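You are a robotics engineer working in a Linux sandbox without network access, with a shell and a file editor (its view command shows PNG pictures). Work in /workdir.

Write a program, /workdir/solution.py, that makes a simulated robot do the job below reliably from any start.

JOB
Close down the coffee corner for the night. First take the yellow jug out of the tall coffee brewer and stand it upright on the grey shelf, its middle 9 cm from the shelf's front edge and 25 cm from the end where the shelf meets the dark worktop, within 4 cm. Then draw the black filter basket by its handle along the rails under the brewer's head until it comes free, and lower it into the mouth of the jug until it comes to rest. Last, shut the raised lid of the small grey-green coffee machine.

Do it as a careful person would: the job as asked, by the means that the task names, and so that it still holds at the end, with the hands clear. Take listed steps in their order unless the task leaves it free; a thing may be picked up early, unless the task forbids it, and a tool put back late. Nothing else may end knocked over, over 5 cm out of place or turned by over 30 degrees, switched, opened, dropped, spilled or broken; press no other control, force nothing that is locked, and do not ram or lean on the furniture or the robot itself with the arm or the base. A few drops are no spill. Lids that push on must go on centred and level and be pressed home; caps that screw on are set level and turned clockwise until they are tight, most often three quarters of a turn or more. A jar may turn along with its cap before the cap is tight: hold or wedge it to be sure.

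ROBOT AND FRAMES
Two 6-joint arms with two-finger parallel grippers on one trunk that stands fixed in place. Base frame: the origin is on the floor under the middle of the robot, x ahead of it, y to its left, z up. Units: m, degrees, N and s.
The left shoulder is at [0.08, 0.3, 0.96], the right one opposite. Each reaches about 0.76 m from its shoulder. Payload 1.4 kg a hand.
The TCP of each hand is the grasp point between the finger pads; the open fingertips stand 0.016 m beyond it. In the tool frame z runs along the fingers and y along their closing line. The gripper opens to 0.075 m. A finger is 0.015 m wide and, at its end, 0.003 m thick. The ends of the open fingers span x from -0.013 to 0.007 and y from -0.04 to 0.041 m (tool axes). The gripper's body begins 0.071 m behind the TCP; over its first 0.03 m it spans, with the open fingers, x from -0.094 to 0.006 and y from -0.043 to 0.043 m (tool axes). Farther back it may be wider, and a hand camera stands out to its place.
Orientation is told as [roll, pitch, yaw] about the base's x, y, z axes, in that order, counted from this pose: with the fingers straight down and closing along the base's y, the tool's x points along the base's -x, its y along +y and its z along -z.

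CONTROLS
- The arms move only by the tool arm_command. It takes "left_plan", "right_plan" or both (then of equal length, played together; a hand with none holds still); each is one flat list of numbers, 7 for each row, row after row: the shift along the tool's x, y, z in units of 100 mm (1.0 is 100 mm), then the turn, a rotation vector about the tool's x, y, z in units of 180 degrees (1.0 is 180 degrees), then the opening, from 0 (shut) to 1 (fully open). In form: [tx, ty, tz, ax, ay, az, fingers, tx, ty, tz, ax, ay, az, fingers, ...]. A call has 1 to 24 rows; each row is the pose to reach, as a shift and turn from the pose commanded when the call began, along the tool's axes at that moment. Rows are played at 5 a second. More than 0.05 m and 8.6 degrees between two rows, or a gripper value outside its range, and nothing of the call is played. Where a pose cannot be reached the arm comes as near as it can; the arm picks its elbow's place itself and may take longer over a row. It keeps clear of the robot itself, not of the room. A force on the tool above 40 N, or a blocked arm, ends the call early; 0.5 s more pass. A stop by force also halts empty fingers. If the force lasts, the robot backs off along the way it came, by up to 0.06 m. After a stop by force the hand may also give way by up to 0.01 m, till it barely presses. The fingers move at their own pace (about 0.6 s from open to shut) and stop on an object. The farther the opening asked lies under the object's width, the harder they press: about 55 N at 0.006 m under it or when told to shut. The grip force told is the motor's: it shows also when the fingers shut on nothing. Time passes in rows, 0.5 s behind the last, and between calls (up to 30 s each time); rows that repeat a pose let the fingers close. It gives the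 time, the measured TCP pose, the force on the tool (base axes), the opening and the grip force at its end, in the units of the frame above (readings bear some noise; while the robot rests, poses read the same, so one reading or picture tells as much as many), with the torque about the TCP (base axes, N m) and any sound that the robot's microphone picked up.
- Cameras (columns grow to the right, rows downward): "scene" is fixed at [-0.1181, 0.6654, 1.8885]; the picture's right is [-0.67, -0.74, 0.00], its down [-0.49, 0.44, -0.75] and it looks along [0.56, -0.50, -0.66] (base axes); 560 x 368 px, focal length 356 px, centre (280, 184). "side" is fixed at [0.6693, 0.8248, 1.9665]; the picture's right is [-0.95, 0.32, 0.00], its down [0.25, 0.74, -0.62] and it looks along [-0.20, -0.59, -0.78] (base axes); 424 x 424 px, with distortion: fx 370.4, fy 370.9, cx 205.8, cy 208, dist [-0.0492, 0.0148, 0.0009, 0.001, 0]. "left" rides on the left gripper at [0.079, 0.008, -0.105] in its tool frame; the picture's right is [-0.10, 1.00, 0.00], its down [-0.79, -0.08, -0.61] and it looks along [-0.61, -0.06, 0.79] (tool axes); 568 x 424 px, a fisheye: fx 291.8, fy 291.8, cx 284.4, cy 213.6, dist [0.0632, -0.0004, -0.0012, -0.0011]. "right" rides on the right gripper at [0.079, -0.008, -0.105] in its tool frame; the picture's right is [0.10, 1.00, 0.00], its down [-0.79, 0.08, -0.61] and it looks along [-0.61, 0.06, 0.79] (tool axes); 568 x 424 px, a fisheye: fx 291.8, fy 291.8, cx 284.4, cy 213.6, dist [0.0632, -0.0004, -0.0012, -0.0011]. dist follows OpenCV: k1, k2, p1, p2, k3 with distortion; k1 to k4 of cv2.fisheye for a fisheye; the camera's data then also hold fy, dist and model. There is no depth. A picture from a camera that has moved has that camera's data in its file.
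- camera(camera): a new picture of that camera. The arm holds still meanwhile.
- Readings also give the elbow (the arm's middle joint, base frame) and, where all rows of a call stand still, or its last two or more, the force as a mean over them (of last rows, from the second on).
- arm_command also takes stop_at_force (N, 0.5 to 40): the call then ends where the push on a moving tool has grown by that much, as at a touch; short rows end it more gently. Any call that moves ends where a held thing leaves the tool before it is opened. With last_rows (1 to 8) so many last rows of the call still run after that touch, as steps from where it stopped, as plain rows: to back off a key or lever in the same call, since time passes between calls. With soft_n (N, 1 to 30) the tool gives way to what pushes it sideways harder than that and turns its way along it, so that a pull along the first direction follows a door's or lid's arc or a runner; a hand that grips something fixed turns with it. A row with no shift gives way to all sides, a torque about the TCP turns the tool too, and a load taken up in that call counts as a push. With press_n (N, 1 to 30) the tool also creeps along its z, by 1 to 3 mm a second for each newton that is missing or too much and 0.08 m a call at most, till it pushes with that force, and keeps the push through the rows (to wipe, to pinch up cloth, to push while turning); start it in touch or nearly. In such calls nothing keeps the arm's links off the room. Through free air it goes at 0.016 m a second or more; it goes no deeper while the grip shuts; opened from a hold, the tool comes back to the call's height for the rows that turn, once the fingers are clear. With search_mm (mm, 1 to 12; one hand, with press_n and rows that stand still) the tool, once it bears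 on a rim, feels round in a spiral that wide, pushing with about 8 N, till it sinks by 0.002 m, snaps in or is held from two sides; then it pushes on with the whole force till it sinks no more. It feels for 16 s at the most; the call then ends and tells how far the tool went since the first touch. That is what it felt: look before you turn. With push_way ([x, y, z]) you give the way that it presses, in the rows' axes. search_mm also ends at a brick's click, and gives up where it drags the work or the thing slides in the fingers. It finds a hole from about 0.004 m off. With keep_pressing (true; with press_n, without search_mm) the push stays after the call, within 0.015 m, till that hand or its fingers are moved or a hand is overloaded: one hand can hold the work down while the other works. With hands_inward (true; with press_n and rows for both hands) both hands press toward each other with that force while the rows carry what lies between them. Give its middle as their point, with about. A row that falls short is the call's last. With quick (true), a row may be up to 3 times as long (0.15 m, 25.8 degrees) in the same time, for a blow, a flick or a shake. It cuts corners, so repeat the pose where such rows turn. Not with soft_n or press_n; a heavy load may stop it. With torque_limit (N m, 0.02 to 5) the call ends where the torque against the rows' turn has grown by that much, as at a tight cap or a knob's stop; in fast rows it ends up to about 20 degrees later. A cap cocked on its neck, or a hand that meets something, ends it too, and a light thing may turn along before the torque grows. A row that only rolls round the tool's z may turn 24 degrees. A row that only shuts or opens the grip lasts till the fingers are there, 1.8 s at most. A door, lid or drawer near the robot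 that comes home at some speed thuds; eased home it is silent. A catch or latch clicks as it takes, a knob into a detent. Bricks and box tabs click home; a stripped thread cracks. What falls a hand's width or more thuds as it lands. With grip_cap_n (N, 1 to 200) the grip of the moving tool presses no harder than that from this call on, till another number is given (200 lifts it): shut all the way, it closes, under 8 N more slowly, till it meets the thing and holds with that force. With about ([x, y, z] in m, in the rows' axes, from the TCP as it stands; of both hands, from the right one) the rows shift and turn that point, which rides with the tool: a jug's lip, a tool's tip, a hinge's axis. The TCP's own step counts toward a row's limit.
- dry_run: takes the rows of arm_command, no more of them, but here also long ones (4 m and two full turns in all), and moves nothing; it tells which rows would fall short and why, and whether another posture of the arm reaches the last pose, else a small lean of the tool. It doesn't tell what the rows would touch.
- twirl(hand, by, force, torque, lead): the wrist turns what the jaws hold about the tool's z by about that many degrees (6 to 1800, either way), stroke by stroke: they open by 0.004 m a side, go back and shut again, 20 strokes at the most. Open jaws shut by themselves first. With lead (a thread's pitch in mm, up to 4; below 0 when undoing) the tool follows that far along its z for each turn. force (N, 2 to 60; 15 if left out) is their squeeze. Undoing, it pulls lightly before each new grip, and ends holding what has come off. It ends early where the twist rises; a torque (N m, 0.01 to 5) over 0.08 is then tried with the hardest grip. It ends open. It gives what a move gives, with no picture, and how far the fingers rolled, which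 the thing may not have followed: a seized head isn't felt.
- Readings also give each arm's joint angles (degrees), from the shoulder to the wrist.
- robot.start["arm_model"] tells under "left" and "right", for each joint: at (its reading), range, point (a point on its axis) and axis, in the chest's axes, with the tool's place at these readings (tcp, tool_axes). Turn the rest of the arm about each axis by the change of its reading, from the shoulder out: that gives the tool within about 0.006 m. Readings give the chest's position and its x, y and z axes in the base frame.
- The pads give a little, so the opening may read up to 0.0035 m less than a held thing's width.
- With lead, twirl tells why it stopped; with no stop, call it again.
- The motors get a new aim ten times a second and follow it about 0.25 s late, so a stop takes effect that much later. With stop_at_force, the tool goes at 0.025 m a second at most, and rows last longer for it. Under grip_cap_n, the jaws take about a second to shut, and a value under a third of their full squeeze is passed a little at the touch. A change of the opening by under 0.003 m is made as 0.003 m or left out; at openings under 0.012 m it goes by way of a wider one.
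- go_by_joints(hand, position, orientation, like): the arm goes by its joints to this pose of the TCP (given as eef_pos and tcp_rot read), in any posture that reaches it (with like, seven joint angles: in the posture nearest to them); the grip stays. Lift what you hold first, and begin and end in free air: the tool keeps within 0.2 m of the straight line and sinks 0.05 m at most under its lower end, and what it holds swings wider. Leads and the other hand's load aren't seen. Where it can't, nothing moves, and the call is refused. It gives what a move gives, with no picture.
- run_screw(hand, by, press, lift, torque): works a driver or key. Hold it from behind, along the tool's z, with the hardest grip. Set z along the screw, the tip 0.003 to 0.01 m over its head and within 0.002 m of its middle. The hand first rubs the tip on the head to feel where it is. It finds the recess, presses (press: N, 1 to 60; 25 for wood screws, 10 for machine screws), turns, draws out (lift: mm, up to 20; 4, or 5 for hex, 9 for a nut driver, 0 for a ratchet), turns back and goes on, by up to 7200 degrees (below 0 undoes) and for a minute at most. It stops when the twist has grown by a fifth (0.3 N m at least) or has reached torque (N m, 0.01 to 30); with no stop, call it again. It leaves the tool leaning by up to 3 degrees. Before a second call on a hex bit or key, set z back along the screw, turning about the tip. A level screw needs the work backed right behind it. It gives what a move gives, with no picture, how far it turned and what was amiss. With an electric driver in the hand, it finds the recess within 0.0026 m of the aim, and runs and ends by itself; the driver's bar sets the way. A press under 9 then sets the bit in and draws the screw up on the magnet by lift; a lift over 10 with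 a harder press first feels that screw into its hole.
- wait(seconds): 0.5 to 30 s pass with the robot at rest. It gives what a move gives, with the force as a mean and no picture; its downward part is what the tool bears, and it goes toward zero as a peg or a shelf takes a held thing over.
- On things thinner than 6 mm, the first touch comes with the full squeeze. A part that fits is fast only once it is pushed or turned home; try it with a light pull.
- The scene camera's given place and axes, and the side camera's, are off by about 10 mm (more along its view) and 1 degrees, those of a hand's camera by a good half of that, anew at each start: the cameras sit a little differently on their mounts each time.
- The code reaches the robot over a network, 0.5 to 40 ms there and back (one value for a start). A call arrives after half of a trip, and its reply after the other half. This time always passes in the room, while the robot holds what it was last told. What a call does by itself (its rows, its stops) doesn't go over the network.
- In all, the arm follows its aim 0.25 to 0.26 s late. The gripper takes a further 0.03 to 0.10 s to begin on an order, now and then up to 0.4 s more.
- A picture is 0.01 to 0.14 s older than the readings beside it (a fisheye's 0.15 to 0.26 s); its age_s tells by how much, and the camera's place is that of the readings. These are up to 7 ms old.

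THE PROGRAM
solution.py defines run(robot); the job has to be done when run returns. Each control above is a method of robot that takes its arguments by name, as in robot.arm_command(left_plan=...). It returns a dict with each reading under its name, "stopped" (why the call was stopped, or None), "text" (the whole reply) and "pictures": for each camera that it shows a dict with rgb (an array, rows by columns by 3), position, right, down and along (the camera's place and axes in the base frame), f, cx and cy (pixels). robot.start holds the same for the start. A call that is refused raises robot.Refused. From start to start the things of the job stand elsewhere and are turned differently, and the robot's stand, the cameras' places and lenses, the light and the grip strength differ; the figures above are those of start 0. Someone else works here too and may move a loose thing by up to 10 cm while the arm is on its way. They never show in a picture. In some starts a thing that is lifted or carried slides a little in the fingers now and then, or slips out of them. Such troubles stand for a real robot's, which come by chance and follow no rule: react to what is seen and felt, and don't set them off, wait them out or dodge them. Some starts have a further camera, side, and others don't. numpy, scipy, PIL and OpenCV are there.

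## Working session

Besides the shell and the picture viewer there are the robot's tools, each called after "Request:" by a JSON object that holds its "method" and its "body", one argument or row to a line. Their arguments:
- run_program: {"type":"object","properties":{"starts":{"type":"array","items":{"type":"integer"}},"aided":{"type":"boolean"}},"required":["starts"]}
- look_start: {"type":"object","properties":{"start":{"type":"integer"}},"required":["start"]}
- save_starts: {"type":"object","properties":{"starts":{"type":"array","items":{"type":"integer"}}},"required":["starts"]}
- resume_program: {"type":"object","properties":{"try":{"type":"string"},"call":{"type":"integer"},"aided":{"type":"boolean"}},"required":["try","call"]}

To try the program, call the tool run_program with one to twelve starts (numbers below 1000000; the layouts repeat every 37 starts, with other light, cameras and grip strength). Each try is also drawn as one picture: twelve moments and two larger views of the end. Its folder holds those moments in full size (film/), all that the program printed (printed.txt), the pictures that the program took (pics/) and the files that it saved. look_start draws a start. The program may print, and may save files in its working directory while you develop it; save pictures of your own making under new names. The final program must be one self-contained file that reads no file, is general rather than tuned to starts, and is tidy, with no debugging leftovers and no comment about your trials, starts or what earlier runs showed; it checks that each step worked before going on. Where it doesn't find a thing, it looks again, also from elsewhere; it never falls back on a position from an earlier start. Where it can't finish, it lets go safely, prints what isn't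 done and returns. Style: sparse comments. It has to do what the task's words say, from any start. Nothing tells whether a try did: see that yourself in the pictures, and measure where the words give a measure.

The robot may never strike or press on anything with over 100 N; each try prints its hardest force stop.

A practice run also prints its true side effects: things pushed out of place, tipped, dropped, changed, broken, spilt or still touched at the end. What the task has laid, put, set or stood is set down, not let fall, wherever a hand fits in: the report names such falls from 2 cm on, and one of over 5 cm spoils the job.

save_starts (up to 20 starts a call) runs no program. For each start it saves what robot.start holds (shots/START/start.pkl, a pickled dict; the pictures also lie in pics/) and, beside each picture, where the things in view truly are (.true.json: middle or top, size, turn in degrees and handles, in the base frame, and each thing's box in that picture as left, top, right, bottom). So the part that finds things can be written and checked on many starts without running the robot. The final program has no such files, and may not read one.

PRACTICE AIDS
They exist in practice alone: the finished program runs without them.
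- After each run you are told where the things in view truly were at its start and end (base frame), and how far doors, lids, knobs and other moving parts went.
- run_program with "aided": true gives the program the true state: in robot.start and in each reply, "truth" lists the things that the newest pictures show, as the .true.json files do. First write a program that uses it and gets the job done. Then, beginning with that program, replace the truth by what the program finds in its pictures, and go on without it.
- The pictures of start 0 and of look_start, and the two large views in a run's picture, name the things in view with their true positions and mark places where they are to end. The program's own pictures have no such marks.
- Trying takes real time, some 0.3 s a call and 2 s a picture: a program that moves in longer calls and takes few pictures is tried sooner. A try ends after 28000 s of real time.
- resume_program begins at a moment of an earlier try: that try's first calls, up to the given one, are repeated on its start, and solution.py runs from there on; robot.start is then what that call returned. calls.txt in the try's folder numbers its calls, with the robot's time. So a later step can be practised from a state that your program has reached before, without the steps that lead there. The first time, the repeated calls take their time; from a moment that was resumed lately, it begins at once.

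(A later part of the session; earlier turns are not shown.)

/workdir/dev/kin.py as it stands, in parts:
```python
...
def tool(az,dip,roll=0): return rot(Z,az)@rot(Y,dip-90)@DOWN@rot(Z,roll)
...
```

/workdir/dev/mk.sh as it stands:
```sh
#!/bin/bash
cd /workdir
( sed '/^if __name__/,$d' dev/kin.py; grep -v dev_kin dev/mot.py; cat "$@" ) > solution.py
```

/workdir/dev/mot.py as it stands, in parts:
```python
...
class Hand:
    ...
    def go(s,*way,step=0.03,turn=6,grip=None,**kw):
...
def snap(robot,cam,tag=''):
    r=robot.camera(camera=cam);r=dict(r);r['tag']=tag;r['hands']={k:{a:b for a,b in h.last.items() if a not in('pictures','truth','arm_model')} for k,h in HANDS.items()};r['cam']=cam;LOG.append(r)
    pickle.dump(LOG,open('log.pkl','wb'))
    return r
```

```bash
cd /workdir/dev; cat cam.py trk.py gripm.py scn.py data.py
```

```text
import numpy as np,cv2
from scipy.spatial.transform import Rotation as Rot
from scipy.optimize import least_squares
class Cam:
    def __init__(s,d):
        s.rgb=d.get('rgb');s.p=np.array(d['position'],float)
        R=np.array([d['right'],d['down'],d['along']],float).T
        u,_,v=np.linalg.svd(R);s.R=u@v
        s.f=np.array([d['f'],d.get('fy',d['f'])]);s.c=np.array([d['cx'],d['cy']])
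        s.model=d.get('model');s.k=np.array(d.get('dist',[0]*5),float)
    def moved(s,x,about=None):
        import copy;c=copy.copy(s);r=Rot.from_rotvec(x[3:6]).as_matrix();c.R=r@s.R
        a=s.p if about is None else about
        c.p=a+r@(s.p-a)+x[:3];return c
    def px(s,P):
        q=(np.asarray(P,float)-s.p)@s.R
        if s.model=='fisheye':
            r=np.hypot(q[...,0],q[...,1])+1e-12;t=np.arctan2(r,q[...,2]);t2=np.minimum(t,1.4)**2;k=s.k
            xy=q[...,:2]*(t*(1+t2*(k[0]+t2*(k[1]+t2*(k[2]+t2*k[3]))))/r)[...,None]
        else:
            xy=q[...,:2]/np.maximum(q[...,2:],1e-3);x,y=xy[...,0],xy[...,1];r2=np.minimum(x*x+y*y,1.5);k=s.k
            g=1+r2*(k[0]+r2*(k[1]+r2*k[4]))
            xy=np.stack([x*g+2*k[2]*x*y+k[3]*(r2+2*x*x),y*g+k[2]*(r2+2*y*y)+2*k[3]*x*y],-1)
        return xy*s.f+s.c
    def ray(s,uv):
        uv=np.asarray(uv,float);sh=uv.shape[:-1];K=np.array([[s.f[0],0,s.c[0]],[0,s.f[1],s.c[1]],[0,0,1]])
        if s.model=='fisheye':
            d=(uv-s.c)/s.f;td=np.linalg.norm(d,axis=-1)+1e-12;t=td.copy();k=s.k
            for _ in range(8): t2=t*t;t=td/(1+t2*(k[0]+t2*(k[1]+t2*(k[2]+t2*k[3]))))
            q=np.concatenate([d*(np.sin(t)/td)[...,None],np.cos(t)[...,None]],-1)
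        else:
            d=cv2.undistortPoints(uv.reshape(-1,1,2),K,s.k).reshape(*sh,2)
            q=np.concatenate([d,np.ones(sh+(1,))],-1);q/=np.linalg.norm(q,axis=-1,keepdims=True)
        return q@s.R.T
def corners(t):
    s=np.array(t['size'])/2;g=np.array([[a,b,c] for a in(-1,1) for b in(-1,1) for c in(-1,1)])*s
    return g@Rot.from_euler('z',t['yaw'],degrees=True).as_matrix().T+t['centre']
import numpy as np,cv2
from cam import Cam
from kin import *
def unit(v): return v/(np.linalg.norm(v,axis=-1,keepdims=True)+1e-12)
class Model:
    """rows: point(3) tangent(3) a(3) b(3) radius shade kind"""
    def __init__(s,step=0.012): s.rows=[];s.boxes=[];s.cyls=[];s.step=step;s.names=[];s.name='';s.counts=None;s.ns=[]
    def num(s,l):
        n=max(2,int(round(l/s.step))) if s.counts is None else s.counts[len(s.ns)]
        s.ns.append(n);return n
    def flag(s,b):
        b=b if s.counts is None else s.counts[len(s.ns)]
        s.ns.append(b);return b
    def add(s,P,t,a,b,r,shade,mark):
        n=len(P);f=lambda v:np.broadcast_to(v,(n,3))
        s.rows.append(np.c_[P,f(t),f(a),f(b),np.full(n,r),np.full(n,shade),np.full(n,mark)]);s.names+=[s.name]*n
    def line(s,p,q,a,shade,b=None,r=0,sparse=1):
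        p,q=np.array(p,float),np.array(q,float);n=s.num(np.linalg.norm(q-p)/sparse)
        s.add(p+(q-p)*((np.arange(n)+.5)/n)[:,None],unit(q-p),a,a if b is None else b,r,shade,b is None)
    def box(s,lo,hi,shade,r=0,R=np.eye(3),at=np.zeros(3),solid=True):
        lo,hi=np.array(lo,float),np.array(hi,float);c,h=(lo+hi)/2,(hi-lo)/2-r;E=np.eye(3)
        for i in range(3):
            j,k=(i+1)%3,(i+2)%3
            for u in(-1,1):
                for v in(-1,1):
                    m=c+u*h[j]*E[j]+v*h[k]*E[k]
                    if s.flag(h[i]>0.004): s.line(at+R@(m-h[i]*E[i]),at+R@(m+h[i]*E[i]),u*R[:,j],shade,v*R[:,k],r)
        if solid: s.boxes.append((at+R@c,R,(hi-lo)/2-0.3*r-0.0015))
    def ring(s,c,rad,axis,shade,b=None,r=0):
        n=max(12,s.num(6.28*rad));t=np.arange(n)*2*np.pi/n;e1=unit(np.cross(axis,[.1,1,.2]));e2=np.cross(axis,e1)
        o=np.cos(t)[:,None]*e1+np.sin(t)[:,None]*e2
        s.add(c+(rad-r)*o,np.cross(axis,o),o,o if b is None else b,r,shade,b is None)
    def drum(s,x,y,z0,z1,r0,r1,shade,ends=(1,1),r=0):
        n=s.num(z1-z0);u=(np.arange(n)+.5)/n
        P=np.c_[np.full(n,x),np.full(n,y),z0+(z1-z0)*u]
        for sg in(2,3):
            s.add(P,Z,[(r1-r0)/(z1-z0),0,0],0*Z,0,shade,sg);s.rows[-1][:,12]=r0+(r1-r0)*u
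        if ends[0]: s.ring(np.array([x,y,z0+r]),r0,Z,shade,-Z,r)
        if ends[1]: s.ring(np.array([x,y,z1-r]),r1,Z,shade,Z,r)
        s.cyls.append((x,y,z0+.002,z1-.002,r0-.002,r1-.002))
    def done(s): s.A=np.concatenate(s.rows);s.names=np.array(s.names);return s
    def outline(s,eye):
        A=s.A;P,t,a,b,r,kind=A[:,:3],A[:,3:6].copy(),A[:,6:9],A[:,9:12],A[:,12],A[:,14]
        v=P-eye;n=unit(np.cross(t,v))
        n*=np.where(kind>=2,np.where(kind==2,1,-1),np.sign(np.sum(n*(a+b),1)))[:,None]
        vv=v-np.sum(v*t,1)[:,None]*t;d=np.linalg.norm(vv,axis=1)
        sn=np.clip(r/d+np.where(kind>=2,a[:,0]*v[:,2]/d,0)*-1*0,0,.9)[:,None]
        n=n*np.sqrt(1-sn**2)-unit(vv)*sn
        ok=(kind>0)|((np.sum(n*a,1)>0)&(np.sum(n*b,1)>0))
        t[kind>=2]+=(a[:,:1]*n)[kind>=2]
        return P+r[:,None]*n,unit(t),n,ok
    def hidden(s,eye,P):
        v=P-eye;L=np.linalg.norm(v,axis=1);hid=np.zeros(len(P),bool)
        for c,R,h in s.boxes:
            o=(eye-c)@R;d=v@R;d=np.where(abs(d)<1e-9,1e-9,d);t0,t1=(-h-o)/d,(h-o)/d
            a,b=np.minimum(t0,t1).max(1),np.maximum(t0,t1).min(1)
            hid|=(a<b)&(b>0)&(a<1-0.004/L)
        for x,y,z0,z1,r0,r1 in s.cyls:
            o=eye[:2]-[x,y];dz=np.where(abs(v[:,2])<1e-9,1e-9,v[:,2]);ta,tb=(z0-eye[2])/dz,(z1-eye[2])/dz
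            lo,hi=np.maximum(np.minimum(ta,tb),0),np.minimum(np.maximum(ta,tb),1-0.004/L)
            t=np.clip(-(v[:,:2]@o)/(np.sum(v[:,:2]**2,1)+1e-12),lo,hi)
            rad=r0+(r1-r0)*(eye[2]+t*v[:,2]-z0)/(z1-z0)
            hid|=(lo<hi)&(np.linalg.norm(o+t[:,None]*v[:,:2],axis=1)<rad)
        return hid
    def seen(s,cam,mask=None):
        P,t,n,ok=s.outline(cam.p);uv=cam.px(P);h,w=cam.rgb.shape[:2]
        ok&=(uv[:,0]>3)&(uv[:,0]<w-4)&(uv[:,1]>3)&(uv[:,1]<h-4)&(unit(P-cam.p)@cam.R[:,2]>0.3)
        i=np.flatnonzero(ok);i=i[~s.hidden(cam.p,P[i])]
        if mask is not None: i=i[mask[uv[i,1].astype(int),uv[i,0].astype(int)]==0]
        tt=cam.px(P[i]+0.002*t[i])-uv[i];big=np.linalg.norm(tt,axis=1)*np.linalg.norm(P[i]-cam.p,axis=1)/cam.f[0]>0.0005
        i,tt=i[big],unit(tt[big]);nn=np.c_[-tt[:,1],tt[:,0]]
        nn*=np.sign(np.sum(nn*(cam.px(P[i]+0.002*n[i])-uv[i]),1))[:,None]
        return i,P[i],uv[i],nn
def grey(rgb): return cv2.GaussianBlur(rgb.astype(np.float32).mean(2),(0,0),0.7)
def edges(img,uv,nn,shade,reach,floor=25):
    """strongest-nearest edge along normals -> offset, strength"""
    k=np.arange(-reach-2,reach+3,dtype=np.float32);tt=np.c_[-nn[:,1],nn[:,0]]
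    prof=0
    for w in(-1.5,0,1.5):
        g=(uv[:,None]+k[None,:,None]*nn[:,None]+w*tt[:,None]-0.5).astype(np.float32)
        prof=prof+cv2.remap(img,g[...,0],g[...,1],cv2.INTER_LINEAR,borderMode=cv2.BORDER_REPLICATE)/3
    d=prof[:,:-2]-prof[:,2:];d=np.where(shade[:,None]==0,abs(d),d*shade[:,None])
    st=d[:,1:-1]/(prof[:,2:-2]+floor)
    peak=(d[:,1:-1]>=d[:,:-2])&(d[:,1:-1]>d[:,2:])
    sc=np.where(peak,np.tanh(st/0.25),0)*np.exp(-0.5*(k[2:-2]/(0.8*reach))**2)
    j=sc.argmax(1);r=np.arange(len(j));a,b,c=d[r,j],d[r,j+1],d[r,j+2]
    off=k[j+2]+np.clip(0.5*(a-c)/np.minimum(a-2*b+c,-1e-6),-.5,.5)
    return off,np.where(sc[r,j]>0,np.clip((st[r,j]-0.04)/0.16,0,1),0)
def jac(cam,P,about):
    u=cam.px(P);return np.stack([(cam.moved(e*1e-4,about).px(P)-u)/1e-4 for e in np.eye(6)],-1)
def edge_maps(img,blur,floor=25):
    gx,gy=cv2.Sobel(img,cv2.CV_32F,1,0)/4,cv2.Sobel(img,cv2.CV_32F,0,1)/4;m=np.hypot(gx,gy)+1e-6
    st=np.clip((m/(img+floor)-0.04)/0.2,0,1);out=[]
    for k in range(16):
        c=(-gx*np.cos(k*np.pi/8)-gy*np.sin(k*np.pi/8))/m
        out.append(cv2.GaussianBlur(cv2.dilate(st*np.clip(c,0,1)**12,np.ones((blur|1,blur|1),np.uint8)),(0,0),blur/2+.3))
    out=np.array(out,np.float32);return np.concatenate([out,np.maximum(out[:8],out[8:])])
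def bins(nn,shade):
    k=np.round(np.arctan2(nn[:,1],nn[:,0])/(np.pi/8)).astype(int)
    return np.where(shade==0,16+k%8,(k+8*(shade<0))%16)
def lookup(M,k,uv):
    u=np.clip(uv[...,0],0,M.shape[2]-1).astype(int);v=np.clip(uv[...,1],0,M.shape[1]-1).astype(int)
    return M[k,v,u].mean(-1)
def refine(model,cam0,x,sig,about,img,mask,reaches=(6,4,3,2,2)):
    for reach in reaches:
        cam=cam0.moved(x,about);i,P,uv,nn=model.seen(cam,mask)
        if len(i)<10: return x,0,0
        off,w=edges(img,uv,nn,model.A[i,13],reach);J=np.einsum('ni,nij->nj',nn,jac(cam,P,about+x[:3]));d=np.zeros(6)
        for _ in range(5):
            ww=w/(1+((off-J@d)/(0.3*reach))**2)*0.25
            H=J.T@(J*ww[:,None])+np.diag(sig**-2.);d=np.linalg.solve(H,J.T@(ww*off)-x/sig**2)
        x=x+d
    e=off-J@d
    return x,np.mean(w*np.exp(-0.5*(e/0.8)**2)),H
def locate(model,cam0,sig,about,mask=None,tries=5):
    img=grey(cam0.rgb);i,P,uv,nn=model.seen(cam0,mask)
    if len(i)<20: return np.zeros(6),0,None
    sub=np.linspace(0,len(i)-1,min(len(i),250)).astype(int);i,P,uv,nn=i[sub],P[sub],uv[sub],nn[sub]
    J=jac(cam0,P,about);k=bins(nn,model.A[i,13]);rng=np.random.default_rng(0)
    G=np.einsum('nia,nib->ab',J,J)/len(i);Jf=J.reshape(-1,6).T.astype(np.float32)
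    xs=rng.normal(size=(6000,6))*sig*1.3;xs[0]=0;last=0
    for blur,keep in((9,150),(9,100),(5,60),(5,40),(3,40)):
        if blur!=last: M=edge_maps(img,blur);last=blur
        sc=lookup(M,k,uv+(xs.astype(np.float32)@Jf).reshape(len(xs),-1,2))-0.002*np.sum((xs/sig)**2,1)
        o=np.argsort(-sc)[:keep];best=xs[o]
        C=np.linalg.cholesky(np.linalg.inv(G*6/blur**2+np.diag((0.7*sig)**-2.)))
        xs=np.r_[best,np.repeat(best,2000//keep,0)+rng.normal(size=(2000//keep*keep,6))@C.T]
    cand=[]
    for x in best:
        if all((x-c)@G@(x-c)>9 for c in cand): cand.append(x)
    res=[refine(model,cam0,x,sig,about,img,mask) for x in cand[:tries]]
    return max(res,key=lambda r:r[1])
def draw(model,cam,mask=None,k=3,flip=True,check=True):
    im=cv2.resize((255*(cam.rgb[...,::-1]/255.)**.7).astype(np.uint8),None,fx=k,fy=k,interpolation=cv2.INTER_CUBIC)
    i,P,uv,nn=model.seen(cam,mask);off,w=edges(grey(cam.rgb),uv,nn,model.A[i,13],2)
    for u,n,o,ww in zip(uv*k,nn,off,w):
        t=np.array([-n[1],n[0]])*1.5*k
        cv2.line(im,tuple((u-t).astype(int)),tuple((u+t).astype(int)),(0,255,0) if ww>.3 and abs(o)<1 else (0,0,255),1,cv2.LINE_AA)
    if mask is not None:
        cs,_=cv2.findContours(mask,cv2.RETR_LIST,cv2.CHAIN_APPROX_SIMPLE);cv2.drawContours(im,[c*k for c in cs],-1,(255,128,0),1)
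    return im[::-1,::-1].copy() if flip and cam.model=='fisheye' else im
from trk import *
import pickle
G0={'x': 0.0074, 'tw': 0.0016, 'tz': 0.016, 'k2y': 0.0059, 'k2z': -0.0146, 'k1y': 0.021, 'k1z': -0.0515, 'az': -0.0624, 'cz': -0.0683, 'f1x': -0.0088, 'f1z': 0.0155, 'f2x': -0.0473, 'f2z': -0.0416, 'by': 0.0344, 'bz': -0.0643, 'tx': 0.0058, 'k1z2': -0.0545, 'y0': 0.001, 'k1y2': 0.023}
def fingers(g,side,opening,counts=None):
    m=Model(0.003);m.counts=counts;x=g['x']
    for sg in(1,-1):
        f=lambda a,b,c:(a,sg*(b+opening/2)+g['y0'],c);plate=sg==side;g=dict(g,ky=g['k1y' if plate else 'k1y2'])
        pts=[f(g['tx'],g['tw'],g['tz']),f(x,g['k2y'],g['k2z']),f(x,g['ky'],g['k1z' if plate else 'k1z2']),f(x,g['ky'],g['cz' if plate else 'az'])]
        m.name='outer'
        for p,q in zip(pts,pts[1:]): m.line(p,q,sg*Y,-1)
        m.name='inner'
        pts=[f(g['tx'],0,g['tz']),f(g['f1x'],0,g['f1z']),f(g['f2x'],0,g['f2z'])]
        for p,q in zip(pts,pts[1:]): m.line(p,q,-sg*Y-X,-1)
        m.name='plate'
        if plate: m.line(f(x,-.016,g['bz']),f(x,-.03,g['bz']),Z,-1)
        else: m.line(f(x,g['ky'],g['az']),f(x-.025,g['ky'],g['az']),-Z,-1)
    return m.done()
def hand_mask(c,opening):
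    mask=np.zeros(c.rgb.shape[:2],np.uint8);parts=[[(x,y,z) for x in(.008,-.09) for y in(-.046,.046) for z in(-.072,-.11)]]
    o=opening/2
    for sg in(1,-1):
        parts.append([(x,sg*(o+y),z) for x,y,z in[(.007,0,.016),(.007,.002,.016),(-.009,0,.016),(-.009,.002,.016),(.007,.0065,-.015),(-.028,0,-.015),(.007,0,-.015)]])
        parts.append([(x,sg*(o+y),z) for x,y,z in[(.007,.0065,-.015),(-.028,0,-.015),(.007,0,-.015),(.007,.022,-.052),(.007,.022,-.07),(.007,0,-.07),(-.06,0,-.06),(-.06,.022,-.07)]])
    sg=np.sign(c.R[0,0]*-1)
    parts.append([(x,sg*(o+y),z) for x in(.008,-.02) for y in(-.038,.022) for z in(-.064,-.08)])
    for V in parts:
        V=np.array(V);t=np.linspace(0,1,7)[:,None,None,None];Q=(V[:,None]*t+V[None]*(1-t)).reshape(-1,3)
        cv2.fillConvexPoly(mask,cv2.convexHull(c.px(Q).astype(np.int32)),1)
    return cv2.dilate(mask,np.ones((9,9),np.uint8))
def mount(pic,side):
    c=Cam(pic);c.p=np.array([.079,.008*side,-.105]);al=unit(np.array([-.609,-.06*side,.791]));r=np.array([-.098*side,.995,0]);r=unit(r-(r@al)*al)
    c.R=np.array([r,np.cross(al,r),al]).T;return c
MS=np.array([.005]*3+[.009]*3)
if __name__=='__main__':
    from ba import bundle
    from mont import mont
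    np.set_printoptions(precision=1,suppress=True,linewidth=200)
    views=[]
    for s in range(37):
        st=pickle.load(open(f'/workdir/shots/{s}/start.pkl','rb'))
        for h,sd in(('left',1),('right',-1)):
            c=mount(st['pictures'][h],sd);views.append(dict(cam0=c,sig=MS,about=c.p,mask=None,args=(sd,.075)))
    G=G0
    for rnd in range(1):
        for v in views: v['x'],v['q'],_=locate(fingers(G,*v['args']),v['cam0'],MS,v['about'],tries=4)
        print(np.round([v['q']*10 for v in views],1))
        G=bundle(fingers,G,views,fixed=('tz',));print(G)
    xs=np.array([v['x'] for v in views])*[1e3,1e3,1e3,57.3,57.3,57.3]
    for k in(0,1): print(xs[k::2].mean(0),xs[k::2].std(0),abs(xs[k::2]).max(0))
    print(np.round([v['q']*10 for v in views],1))
    o=np.argsort([v['q'] for v in views])
    mont([draw(fingers(G,*v['args']),v['cam0'].moved(v['x']),k=2)[:560] for v in [views[o[0]],views[o[1]],views[18],views[19]]],'/workdir/dev/m.png',2,.85)
from trk import *
ORG=np.array([.44,.67,.9])
S0=dict(wall=.40,side=-.959,tile=.598,tilex=.011,thick=.02,wtx=-.2,wtz=0.,
 px=.028,pw=.097,pz=.028,back=.371,colx=.218,colw=.0976,sx=.034,sw=.099,sz0=.43,sz1=.448,hx=.044,hw=.1,hz=.544,fx=.025,fw=.098,fz0=.449,fz1=.545,
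 rx=.049,rw=.1,ri=.07,rz=.404,rt=.005,bx=.1255,br0=.031,br1=.057,bz1=.40,rbr=.012,pbr=.011,
 mx0=.078,mx1=.21,mw=.068,mz0=.16,mz1=.25,cx0=.19,cx1=.255,cw=.072,cz1=.27,tx0=.065,tw=.075,tz=.02,gx0=.0746,gx1=.186,gw=.056,gz=.0216,kx=.188,kw=.051,kz=.032,
 ax=.269,ay=-.408,ar=.075,ar0=.076,az0=.018,az1=.26,az2=.33,az3=.365,ar3=.045,akr=.03,akz=.41,rr=.052,rollx=.325,rolly=-.27,rollz=.255,
 l0=-.005,l1=.14,lw=.066,lt0=-.01,lt1=.012,tlx=.028,tlz=.556,tlx1=.27,tlw=.095,so0=.02,so1=.1,soz0=.06,soz1=.144,ringx=.135,ringr=.036,ringz=.265)
YB,YP=-.805,-.588
PIV=np.array([.225,YP,.285])
def corner(g,basket=True,lid=60,counts=None,step=0.012):
    class N:pass
    n=N();n.__dict__.update(g);m=Model(step);m.counts=counts
    m.name='tile';m.line((n.wall,n.side,n.tile),(n.wall,1.0,n.tile),Z,-1,sparse=3)
    m.line((n.tilex,n.side,n.tile),(n.wall,n.side,n.tile),Z,-1,sparse=2)
    m.name='tilefront';m.line((n.tilex,n.side,0),(n.tilex,n.side,n.tile),-X,-1,sparse=2)
    m.boxes.append((np.array([.25,n.side-.252,.3]),np.eye(3),np.array([.25,.25,1.5])))
    m.name='worktop';m.line((0,0,n.wtz),(n.wall,0,n.wtz),-Y,-1)
    m.name='worktop2';m.line((n.wtx,0,n.wtz),(0,0,n.wtz),-Y,-1)
    m.name='shelf';m.line((0,n.side,0),(0,0,0),Z,0,sparse=2)
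    m.name='shelf2';m.line((0,n.side,-n.thick),(0,0,-n.thick),-Z,0,sparse=2)
    m.name='plate';m.box((n.px,YB-n.pw,0),(n.back,YB+n.pw,n.pz),-1,.004)
    m.name='column';m.box((n.colx,YB-n.colw,n.pz),(n.back,YB+n.colw,n.sz0),1,.003)
    m.name='strip';m.box((n.sx,YB-n.sw,n.sz0),(n.back,YB+n.sw,n.sz1),0,.002)
    m.name='stripf'
    for z,a in((n.sz0,-Z),(n.sz1,Z)): m.line((n.sx,YB-n.sw,z),(n.sx,YB+n.sw,z),a,1)
    m.name='head';m.box((n.hx,YB-n.hw,n.sz1),(n.back,YB+n.hw,n.hz),0,.003)
    m.name='front';m.box((n.fx,YB-n.fw,n.fz0),(n.hx,YB+n.fw,n.fz1),-1,.005)
    m.name='tanklid';m.box((n.tlx,YB-n.tlw,n.hz),(n.tlx1,YB+n.tlw,n.tlz),-1,.003)
    m.name='rail'
    for sg in(1,-1):
        ys=sorted([YB+sg*n.rw,YB+sg*n.ri]);m.box((n.rx,ys[0],n.rz),(n.colx,ys[1],n.rz+n.rt),0)
        m.line((n.rx,ys[0],n.rz),(n.rx,ys[1],n.rz),-Z,1);m.line((n.rx,YB+sg*n.rw,n.rz),(n.rx,YB+sg*n.rw,n.sz0),sg*Y,1)
    m.name='red';m.ring(np.array([.021,-.867,.492]),n.rbr,X,1)
    if basket: m.name='basket';m.drum(n.bx,YB,.33,n.bz1,n.br0,n.br1,-1,(1,0))
    m.name='socket';m.box((n.so0,n.side,n.soz0),(n.so1,n.side+.009,n.soz1),-1,.002)
    m.name='mhead';m.box((n.mx0,YP-n.mw,n.mz0),(n.mx1,YP+n.mw,n.mz1),1,.012)
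    m.name='mcol';m.box((n.cx0,YP-n.cw,0.02),(n.cx1,YP+n.cw,n.cz1),1,.012)
    m.name='tray';m.box((n.tx0,YP-n.tw,0),(.35,YP+n.tw,n.tz),1,.007)
    m.name='grid'
    for sg in(1,-1): m.line((n.gx0,YP+sg*n.gw,n.gz),(n.gx1,YP+sg*n.gw,n.gz),sg*Y,-1)
    m.name='mpanel'
    for sg in(1,-1): m.line((n.kx,YP+sg*n.kw,n.kz),(n.kx,YP+sg*n.kw,n.mz0),sg*Y,-1)
    m.line((n.kx,YP-n.kw,n.kz),(n.kx,YP+n.kw,n.kz),-Z,-1)
    m.name='white';m.ring(np.array([.073,YP,.2]),n.pbr,X,1)
    m.name='lid';m.box((-n.l1,-n.lw,n.lt0),(-n.l0,n.lw,n.lt1),-1,.007,rot(Y,lid),PIV)
    m.name='airpot';m.drum(n.ax,n.ay,n.az0,n.az1,n.ar,n.ar,0,(0,0))
    m.name='airfoot';m.drum(n.ax,n.ay,0,n.az0,n.ar0,n.ar0,-1,(1,0));m.ring(np.array([n.ax,n.ay,n.az0]),n.ar0,Z,-1);m.rows[-1][:,6:9]=Z;m.rows[-1][:,9:12]=Z
    m.name='airtop';m.drum(n.ax,n.ay,n.az1,n.az2,n.ar0,n.ar0,-1,(0,0));m.ring(np.array([n.ax,n.ay,n.az1]),n.ar0,Z,-1);m.rows[-1][:,6:9]=-Z;m.rows[-1][:,9:12]=-Z
    m.drum(n.ax,n.ay,n.az2,n.az3,n.ar0,n.ar3,-1,(0,0))
    m.name='knob';m.drum(n.ax,n.ay,n.az3,n.akz,n.akr,n.akr,-1,(0,1),.006)
    m.name='roll';m.drum(n.rollx,n.rolly,0,n.rollz,n.rr,n.rr,1)
    m.cyls.append((.125,YB,.028,.218,.1,.1))
    return m.done()
import pickle,json,glob,os
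from gripm import *
from scn import *
def origin(things):
    t={t['name']:t for t in things}['coffee shelf'];return np.array(t['top'])+[-.11,.37,0]
def start_origin(s):
    return origin([t for f in glob.glob(f'/workdir/shots/{s%37}/pics/*.true.json') for t in json.load(open(f))['things']])
def run_views(run,G):
    s=int(run.split('start')[1]);o=start_origin(s);L=pickle.load(open(f'/workdir/runs/{run}/log.pkl','rb'));M={};out=[]
    for h,sd in(('left',1),('right',-1)):
        d=json.load(open(f'/workdir/runs/{run}/pics/000_{h}.json'));d['rgb']=cv2.imread(f'/workdir/runs/{run}/pics/000_{h}.png')[...,::-1]
        c=mount(d,sd);x,q,_=locate(fingers(G,sd,.075),c,MS,c.p);M[h]=c.moved(x);print(run,h,q)
    for k,r in enumerate(L):
        h=r['cam']
        if h not in M or 'hands' not in r: continue
        c=Cam(r['pictures'][h]);n=mount(r['pictures'][h],1 if h=='left' else -1)
        R=c.R@n.R.T;p=c.p-R@n.p-o
        c.p=p+R@M[h].p;c.R=R@M[h].R
        out.append(dict(cam0=c,about=p,sig=np.array([.007]*3+[.03]*3),mask=hand_mask(M[h],r['hands'][h][h+'_opening']),tag=(run,k,h),R=R,q7=r['hands'][h][h+'_joint angles'],F=r['hands'][h][h+'_force'],o=o))
    return out
```

View /workdir/start0/pics/000_scene.png

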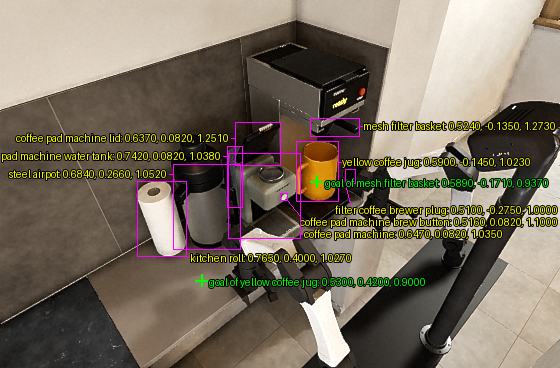

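```bash
cd /workdir/dev; cat show.py mont.py tab.py; ls ../runs/005_start9/pics; python3 tab.py 2>/dev/null | head -50
```

```text
import cv2,glob,sys
sys.path.insert(0,'dev')
from mont import mont
run,pat=sys.argv[1],sys.argv[2];cols=int(sys.argv[3]);sc=float(sys.argv[4])
fs=sorted(glob.glob(f'runs/{run}/pics/*{pat}*.png'))
if len(sys.argv)>5: fs=eval('fs['+sys.argv[5]+']')
mont([cv2.imread(f)[::-1,::-1] if ('left' in f or 'right' in f) else cv2.imread(f) for f in fs],'dev/m.png',cols,sc,[f.split('/')[-1][:-4] for f in fs])
import sys,cv2,numpy as np
def mont(files,out,cols=3,scale=1.0,labels=None):
    ims=[cv2.imread(f) if isinstance(f,str) else f for f in files]
    h=max(i.shape[0] for i in ims);w=max(i.shape[1] for i in ims)
    rows=(len(ims)+cols-1)//cols
    M=np.zeros((rows*h,cols*w,3),np.uint8)
    for k,i in enumerate(ims):
        i=i.copy()
        if labels: cv2.putText(i,str(labels[k]),(5,18),cv2.FONT_HERSHEY_SIMPLEX,0.6,(0,255,0),2)
        M[k//cols*h:k//cols*h+i.shape[0],k%cols*w:k%cols*w+i.shape[1]]=i
    if scale!=1: M=cv2.resize(M,None,fx=scale,fy=scale,interpolation=cv2.INTER_AREA if scale<1 else cv2.INTER_CUBIC)
    cv2.imwrite(out,M)
if __name__=='__main__':
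    mont(sys.argv[4:],sys.argv[1],int(sys.argv[2]),float(sys.argv[3]),[f.split('/')[-1][:-4] if 'shots' not in f else f.split('/')[1] for f in sys.argv[4:]])
import json,pickle,glob,numpy as np
for s in range(37):
    T={}
    for f in glob.glob(f'shots/{s}/pics/*.true.json'):
        for t in json.load(open(f))['things']: T[t['name']]=t
    st=pickle.load(open(f'shots/{s}/start.pkl','rb'))
    j=T['yellow coffee jug'];b=T['mesh filter basket'];l=T['coffee pad machine lid'];sh=T.get('coffee shelf',{});m=T['coffee pad machine']
    print(s,'jug',j['centre'],j['yaw'],j['handles'][0],'|bask',b['centre'],b['yaw'],b['handles'][0],'|lid',l['pivot'],l['now'],m['yaw'],'|sh',sh.get('top'),sh.get('yaw'),'side' in st['pictures'])
print()
for s in range(37):
    T={}
    for f in glob.glob(f'shots/{s}/pics/*.true.json'):
        for t in json.load(open(f))['things']: T[t['name']]=t
    st=pickle.load(open(f'shots/{s}/start.pkl','rb'))
    p=st['pictures']['scene']
    print(s,'air',T['steel airpot']['centre'],T['steel airpot']['yaw'],'roll',T['kitchen roll']['centre'],'L',st['left_eef_pos'],'R',st['right_eef_pos'],'cam',p['position'],p['f'],p['rgb'].shape[:2], len(T))
000_left.json
000_left.png
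000_right.json
000_right.png
000_scene.json
000_scene.png
000_side.json
000_side.png
002_left.json
002_left.png
004_left.json
004_left.png
007_left.json
007_left.png
009_left.json
009_left.png
011_left.json
011_left.png
014_left.json
014_left.png
016_left.json
016_left.png
019_left.json
019_left.png
021_left.json
021_left.png
024_left.json
024_left.png
026_left.json
026_left.png
028_left.json
028_left.png
030_left.json
030_left.png
034_right.json
034_right.png
036_right.json
036_right.png
039_right.json
039_right.png
041_right.json
041_right.png
043_right.json
043_right.png
045_right.json
045_right.png
048_right.json
048_right.png
050_right.json
050_right.png
053_right.json
053_right.png
055_right.json
055_right.png
058_right.json
058_right.png
060_right.json
060_right.png
062_right.json
062_right.png
064_right.json
064_right.png
065_scene.json
065_scene.png
066_side.json
066_side.png
```

```bash
cd /workdir; python3 -c "
import json
d=json.load(open('shots/9/pics/000_scene.true.json'))
for t in d['things']: print(t)
print([k for k in d])
"; cat runs/005_start9/printed.txt | tail -30
```

```text
{'name': 'yellow coffee jug', 'centre': [0.562, -0.248, 1.023], 'size': [0.185, 0.133, 0.19], 'yaw': 91.0, 'tilt': 0, 'foot_top_z': [0.928, 1.118], 'handles': [[0.561, -0.166, 1.033]], 'box': [297, 140, 332, 194]}
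{'name': 'coffee shelf', 'top': [0.55, 0.2, 0.9], 'size': [0.6, 0.18], 'yaw': -90.0}
{'name': 'mesh filter basket', 'centre': [0.524, -0.235, 1.273], 'size': [0.176, 0.213, 0.086], 'yaw': -90.0, 'tilt': 0, 'foot_top_z': [1.23, 1.316], 'handles': [[0.456, -0.235, 1.301]], 'box': [298, 100, 349, 126]}
{'name': 'coffee pad machine lid', 'centre': [0.637, -0.018, 1.251], 'handles': [[0.594, -0.018, 1.324]], 'moves': 'turns', 'axis': [0.0, 1.0, 0.0], 'pivot': [0.665, -0.018, 1.185], 'now': 60.0, 'shut_open': [0.0, 95.0], 'box': [238, 109, 279, 153]}
{'name': 'filter coffee brewer cord', 'centre': [0.525, -0.353, 0.922], 'corners': [[0.57, -0.336, 0.912], [0.57, -0.336, 0.912], [0.505, -0.357, 0.916], [0.512, -0.366, 0.957]], 'top_z': 0.97}
{'name': 'filter coffee brewer plug', 'centre': [0.51, -0.375, 1.0], 'size': [0.036, 0.04, 0.043], 'yaw': -180.0, 'tilt': 90, 'foot_top_z': [0.98, 1.02], 'box': [331, 162, 340, 175]}
{'name': 'steel airpot', 'centre': [0.684, 0.166, 1.052], 'size': [0.202, 0.215, 0.304], 'yaw': -152.0, 'tilt': 0, 'foot_top_z': [0.9, 1.204], 'handles': [[0.613, 0.109, 1.07]], 'box': [180, 154, 244, 240]}
{'name': 'kitchen roll', 'centre': [0.765, 0.3, 1.027], 'size': [0.104, 0.104, 0.255], 'yaw': -90.0, 'tilt': 0, 'foot_top_z': [0.9, 1.155], 'box': [145, 171, 191, 250]}
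{'name': 'coffee pad machine brew button', 'centre': [0.516, -0.018, 1.1], 'handles': [[0.512, -0.018, 1.1]], 'moves': 'slides', 'axis': [1.0, 0.0, 0.0], 'now': -0.0, 'shut_open': [0.0, 0.004]}
{'name': 'coffee pad machine', 'centre': [0.647, -0.018, 1.035], 'size': [0.15, 0.285, 0.27], 'yaw': -90.0, 'tilt': 0, 'foot_top_z': [0.9, 1.17], 'box': [232, 144, 295, 217]}
['time_s', 'things']
right t 42.4 cmd [ 0.39  -0.235  1.3  ] err mm [ 1.3 -0.1 -0.6] rot [-0.3  0.2 -0.1] F [2.8 1.5 4.1] open 0.075 marg 31
right t 46.0 cmd [ 0.39  -0.235  1.3  ] err mm [ 1.5 -0.8 -1.1] rot [ 0.2 -0.1 -0. ] F [ 1.2 -0.3  1. ] open 0.075 marg 56
right t 49.6 cmd [ 0.39  -0.235  1.3  ] err mm [ 0.8  0.  -0.9] rot [-0.1  0.5  0. ] F [ 1.8 -0.2  3.5] open 0.075 marg 28
right t 53.5 cmd [ 0.42 -0.1   1.32] err mm [-0.3 -2.9  0.9] rot [-0.3 -0.4 -0.4] F [2.  2.2 5.4] open 0.075 marg 43
right t 55.1 cmd [ 0.42 -0.05  1.2 ] err mm [ 0.7 -2.4  5.9] rot [ 0.5 -1.  -0.2] F [1.2 0.7 3.1] open 0.075 marg 40
right t 57.1 cmd [ 0.4  -0.15  1.05] err mm [-0.3 -0.3 -1.7] rot [-0.2  0.5  0. ] F [1.3 0.9 0.7] open 0.075 marg 50
right t 58.7 cmd [ 0.33 -0.2   1.15] err mm [ 3.3  0.5 -3.9] rot [-0.1  0.5  0.3] F [ 0.8 -1.4 -2.2] open 0.0307 marg 29
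right t 59.7 cmd [ 0.33 -0.2   1.15] err mm [ 2.5  0.5 -2.9] rot [-0.1  0.3  0.1] F [ 1.1 -0.7 -0.2] open 0.0 marg 29
time_s: 59.7
left_eef_pos: [0.341, 0.3512, 1.0983]
left_tcp_rot: [0.3, -39.9, 0.3]
left_force: [0.4, 0.3, -1.3]
left_mean force: [0.01, -0.48, -1.57]
left_ft_torque: [0.0, -0.03, 0.04]
left_opening: 0.075
left_grasp_force: 0.0
left_joint angles: [-13.5, -18.6, 0.0, 98.7, 60.6, 81.8, -10.2]
left_elbow: [-0.0019, 0.285, 1.21]
right_eef_pos: [0.3325, -0.1995, 1.1471]
right_tcp_rot: [0.0, -49.7, 10.1]
right_force: [1.1, -0.7, -0.2]
right_mean force: [1.82, -1.23, 0.24]
right_ft_torque: [0.06, -0.06, 0.02]
right_opening: 0.0
right_grasp_force: 39.2
right_joint angles: [25.4, -21.5, 0.0, 93.9, 58.9, 101.6, 10.0]
right_elbow: [-0.009, -0.333, 1.2061]
right joints allow a turn about the tool's z of: [110.0, -130.0]
chest position: [0.0003, 0.0, 0.9599]
chest axes: [[1.0, 0.0, 0.0], [0.0, 1.0, 0.0], [0.0, 0.0, 1.0]]
```

```bash
cd /workdir; python3 dev/show.py 005_start9 right 3 1.0 1:7; cp dev/m.png dev/m2.png; python3 dev/tab.py | head -37 | cut -c1-110
```

```text
0 jug [0.59, -0.145, 1.023] 88.0 [0.593, -0.063, 1.033] |bask [0.524, -0.135, 1.273] -90.0 [0.456, -0.135, 1.3
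1 jug [0.56, -0.227, 1.023] 25.0 [0.634, -0.192, 1.033] |bask [0.524, -0.235, 1.273] -90.0 [0.456, -0.235, 1.3
2 jug [0.556, -0.251, 1.023] 14.0 [0.636, -0.231, 1.033] |bask [0.524, -0.235, 1.273] -90.0 [0.456, -0.235, 1.
3 jug [0.596, -0.323, 1.023] -76.0 [0.617, -0.402, 1.033] |bask [0.524, -0.335, 1.273] -90.0 [0.456, -0.335, 1
4 jug [0.556, -0.266, 1.023] 0.0 [0.638, -0.267, 1.033] |bask [0.524, -0.235, 1.273] -90.0 [0.456, -0.235, 1.3
5 jug [0.547, -0.206, 1.023] 23.0 [0.623, -0.174, 1.033] |bask [0.524, -0.235, 1.273] -90.0 [0.456, -0.235, 1.
6 jug [0.563, -0.213, 1.023] 22.0 [0.639, -0.183, 1.033] |bask [0.524, -0.235, 1.273] -90.0 [0.456, -0.235, 1.
7 jug [0.56, -0.249, 1.023] 15.0 [0.639, -0.229, 1.033] |bask [0.524, -0.235, 1.273] -90.0 [0.456, -0.235, 1.3
8 jug [0.561, -0.13, 1.023] -77.0 [0.579, -0.209, 1.033] |bask [0.524, -0.135, 1.273] -90.0 [0.456, -0.135, 1.
9 jug [0.562, -0.248, 1.023] 91.0 [0.561, -0.166, 1.033] |bask [0.524, -0.235, 1.273] -90.0 [0.456, -0.235, 1.
10 jug [0.593, -0.208, 1.023] -89.0 [0.594, -0.29, 1.033] |bask [0.524, -0.235, 1.273] -90.0 [0.456, -0.235, 1
11 jug [0.536, -0.22, 1.023] -111.0 [0.507, -0.296, 1.033] |bask [0.524, -0.235, 1.273] -90.0 [0.456, -0.235, 
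12 jug [0.541, -0.321, 1.023] -165.0 [0.462, -0.342, 1.033] |bask [0.524, -0.335, 1.273] -90.0 [0.456, -0.335,
13 jug [0.567, -0.248, 1.023] -90.0 [0.568, -0.33, 1.033] |bask [0.524, -0.235, 1.273] -90.0 [0.456, -0.235, 1
14 jug [0.556, -0.247, 1.023] -91.0 [0.555, -0.329, 1.033] |bask [0.524, -0.235, 1.273] -90.0 [0.456, -0.235, 
15 jug [0.586, -0.227, 1.023] -67.0 [0.618, -0.303, 1.033] |bask [0.524, -0.235, 1.273] -90.0 [0.456, -0.235, 
16 jug [0.556, -0.286, 1.023] 176.0 [0.474, -0.28, 1.033] |bask [0.524, -0.285, 1.273] -90.0 [0.456, -0.285, 1
17 jug [0.558, -0.243, 1.023] 19.0 [0.635, -0.217, 1.033] |bask [0.524, -0.235, 1.273] -90.0 [0.456, -0.235, 1
18 jug [0.599, -0.176, 1.023] 59.0 [0.641, -0.106, 1.033] |bask [0.524, -0.185, 1.273] -90.0 [0.456, -0.185, 1
19 jug [0.561, -0.297, 1.023] -180.0 [0.479, -0.297, 1.033] |bask [0.524, -0.335, 1.273] -90.0 [0.456, -0.335,
20 jug [0.579, -0.113, 1.023] -95.0 [0.571, -0.195, 1.033] |bask [0.524, -0.135, 1.273] -90.0 [0.456, -0.135, 
21 jug [0.525, -0.259, 1.023] -96.0 [0.517, -0.34, 1.033] |bask [0.474, -0.285, 1.273] -90.0 [0.406, -0.285, 1
22 jug [0.563, -0.221, 1.023] 36.0 [0.63, -0.173, 1.033] |bask [0.524, -0.235, 1.273] -90.0 [0.456, -0.235, 1.
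23 jug [0.546, -0.229, 1.023] -162.0 [0.469, -0.255, 1.033] |bask [0.524, -0.235, 1.273] -90.0 [0.456, -0.235,
24 jug [0.56, -0.219, 1.023] 87.0 [0.564, -0.137, 1.033] |bask [0.524, -0.235, 1.273] -90.0 [0.456, -0.235, 1.
25 jug [0.537, -0.228, 1.023] -5.0 [0.619, -0.235, 1.033] |bask [0.524, -0.235, 1.273] -90.0 [0.456, -0.235, 1
26 jug [0.54, -0.173, 1.023] 5.0 [0.622, -0.166, 1.033] |bask [0.524, -0.185, 1.273] -90.0 [0.456, -0.185, 1.3
27 jug [0.557, -0.206, 1.023] 1.0 [0.639, -0.204, 1.033] |bask [0.524, -0.235, 1.273] -90.0 [0.456, -0.235, 1.
28 jug [0.566, -0.206, 1.023] -3.0 [0.648, -0.21, 1.033] |bask [0.524, -0.235, 1.273] -90.0 [0.456, -0.235, 1.
29 jug [0.561, -0.306, 1.023] 6.0 [0.642, -0.298, 1.033] |bask [0.524, -0.335, 1.273] -90.0 [0.456, -0.335, 1.
30 jug [0.519, -0.27, 1.023] -107.0 [0.495, -0.348, 1.033] |bask [0.474, -0.285, 1.273] -90.0 [0.406, -0.285, 
31 jug [0.583, -0.229, 1.023] -113.0 [0.55, -0.304, 1.033] |bask [0.524, -0.235, 1.273] -90.0 [0.456, -0.235, 
32 jug [0.556, -0.269, 1.023] -139.0 [0.495, -0.324, 1.033] |bask [0.524, -0.285, 1.273] -90.0 [0.456, -0.285,
33 jug [0.563, -0.099, 1.023] -170.0 [0.483, -0.113, 1.033] |bask [0.524, -0.135, 1.273] -90.0 [0.456, -0.135,
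34 jug [0.575, -0.214, 1.023] -28.0 [0.647, -0.253, 1.033] |bask [0.524, -0.235, 1.273] -90.0 [0.456, -0.235, 
35 jug [0.55, -0.201, 1.023] -92.0 [0.548, -0.283, 1.033] |bask [0.524, -0.235, 1.273] -90.0 [0.456, -0.235, 1
36 jug [0.54, -0.246, 1.023] 166.0 [0.46, -0.227, 1.033] |bask [0.524, -0.235, 1.273] -90.0 [0.456, -0.235, 1.
```

View /workdir/dev/m2.png

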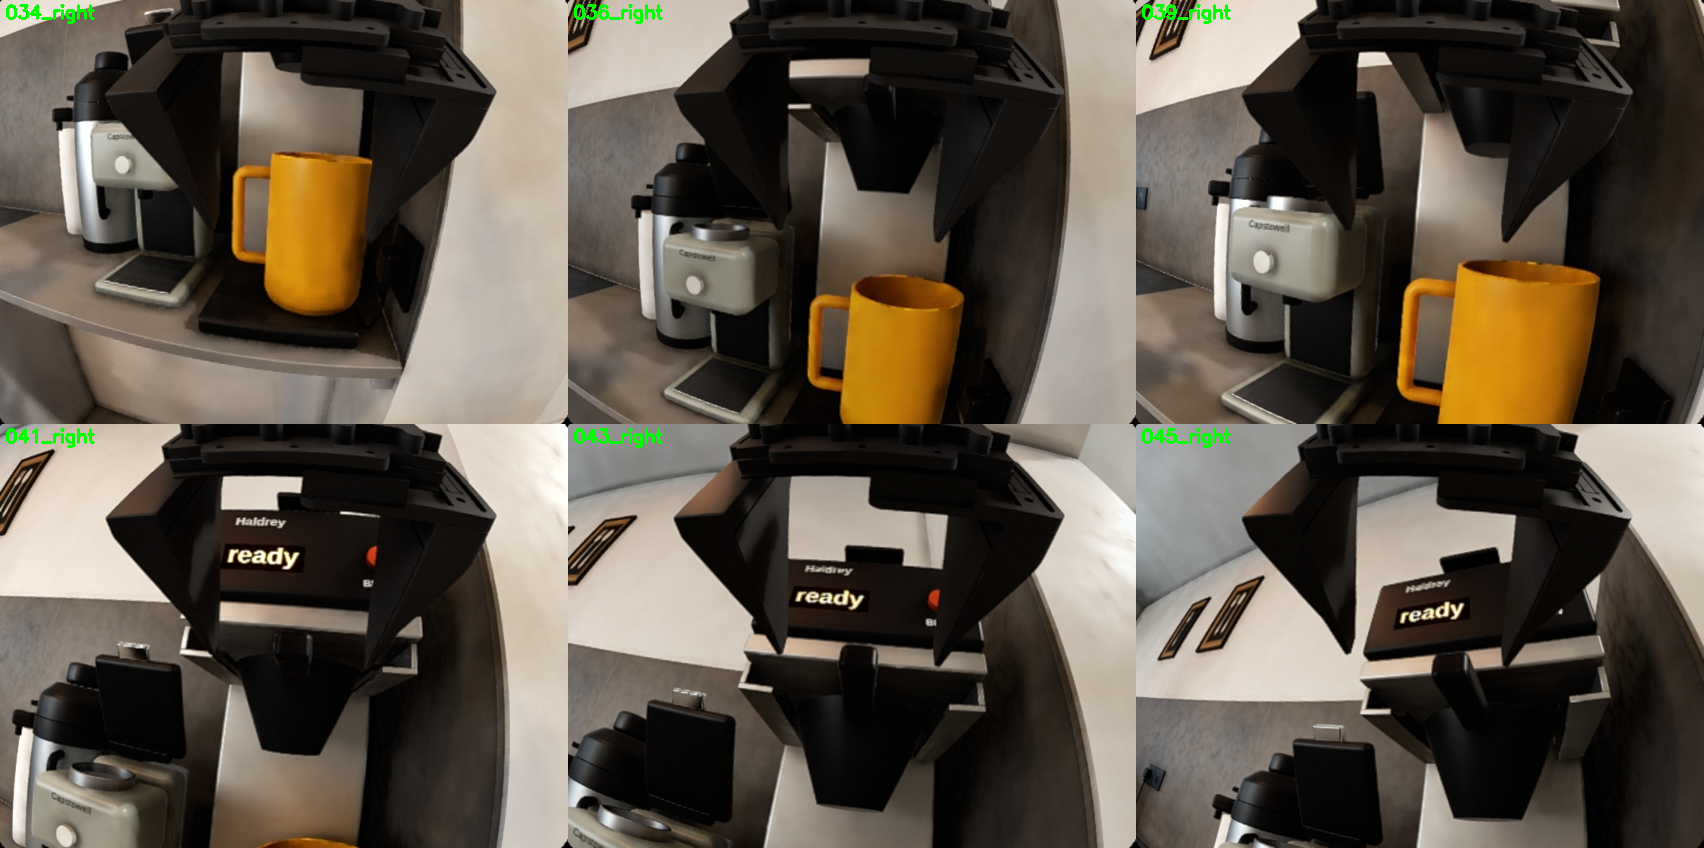

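```bash
cd /workdir; cat > dev/ex3.py <<'E'
def run(robot):
    L,Rr=Hand(robot,'left'),Hand(robot,'right')
    L.go((L.p+[-0.01,0,0.06],tool(0,90)),((0.36,0.3,1.15),tool(0,50)),((0.30,0.12,1.2),tool(-80,25)))
    Rr.go((Rr.p+[-0.01,0,0.06],tool(0,90)),((0.32,-0.25,1.12),tool(0,50)))
    for p,R,g in [((0.42,-0.1,1.08),tool(10,20),1),((0.42,-0.1,1.12),tool(10,20,90),1),((0.42,-0.1,1.12),tool(10,20,90),0.1),((0.42,-0.1,1.08),tool(10,20,0),0.1),((0.42,-0.1,1.12),tool(10,20,-90),0.1),((0.42,-0.1,1.12),tool(10,20,-90),1),((0.42,-0.1,1.12),tool(10,20,-45),1),((0.42,-0.1,1.08),tool(10,20,0),1),((0.33,-0.03,1.05),tool(70,20,0),1),((0.33,-0.03,1.05),tool(70,20,0),0.1)]:
        if Rr.go((p,R),grip=g): Rr.go((p,R),(p,R),(p,R));snap(robot,'left')
    snap(robot,'scene');snap(robot,'side')
E
bash dev/mk.sh dev/ex3.py
```

```text
(no output)
```

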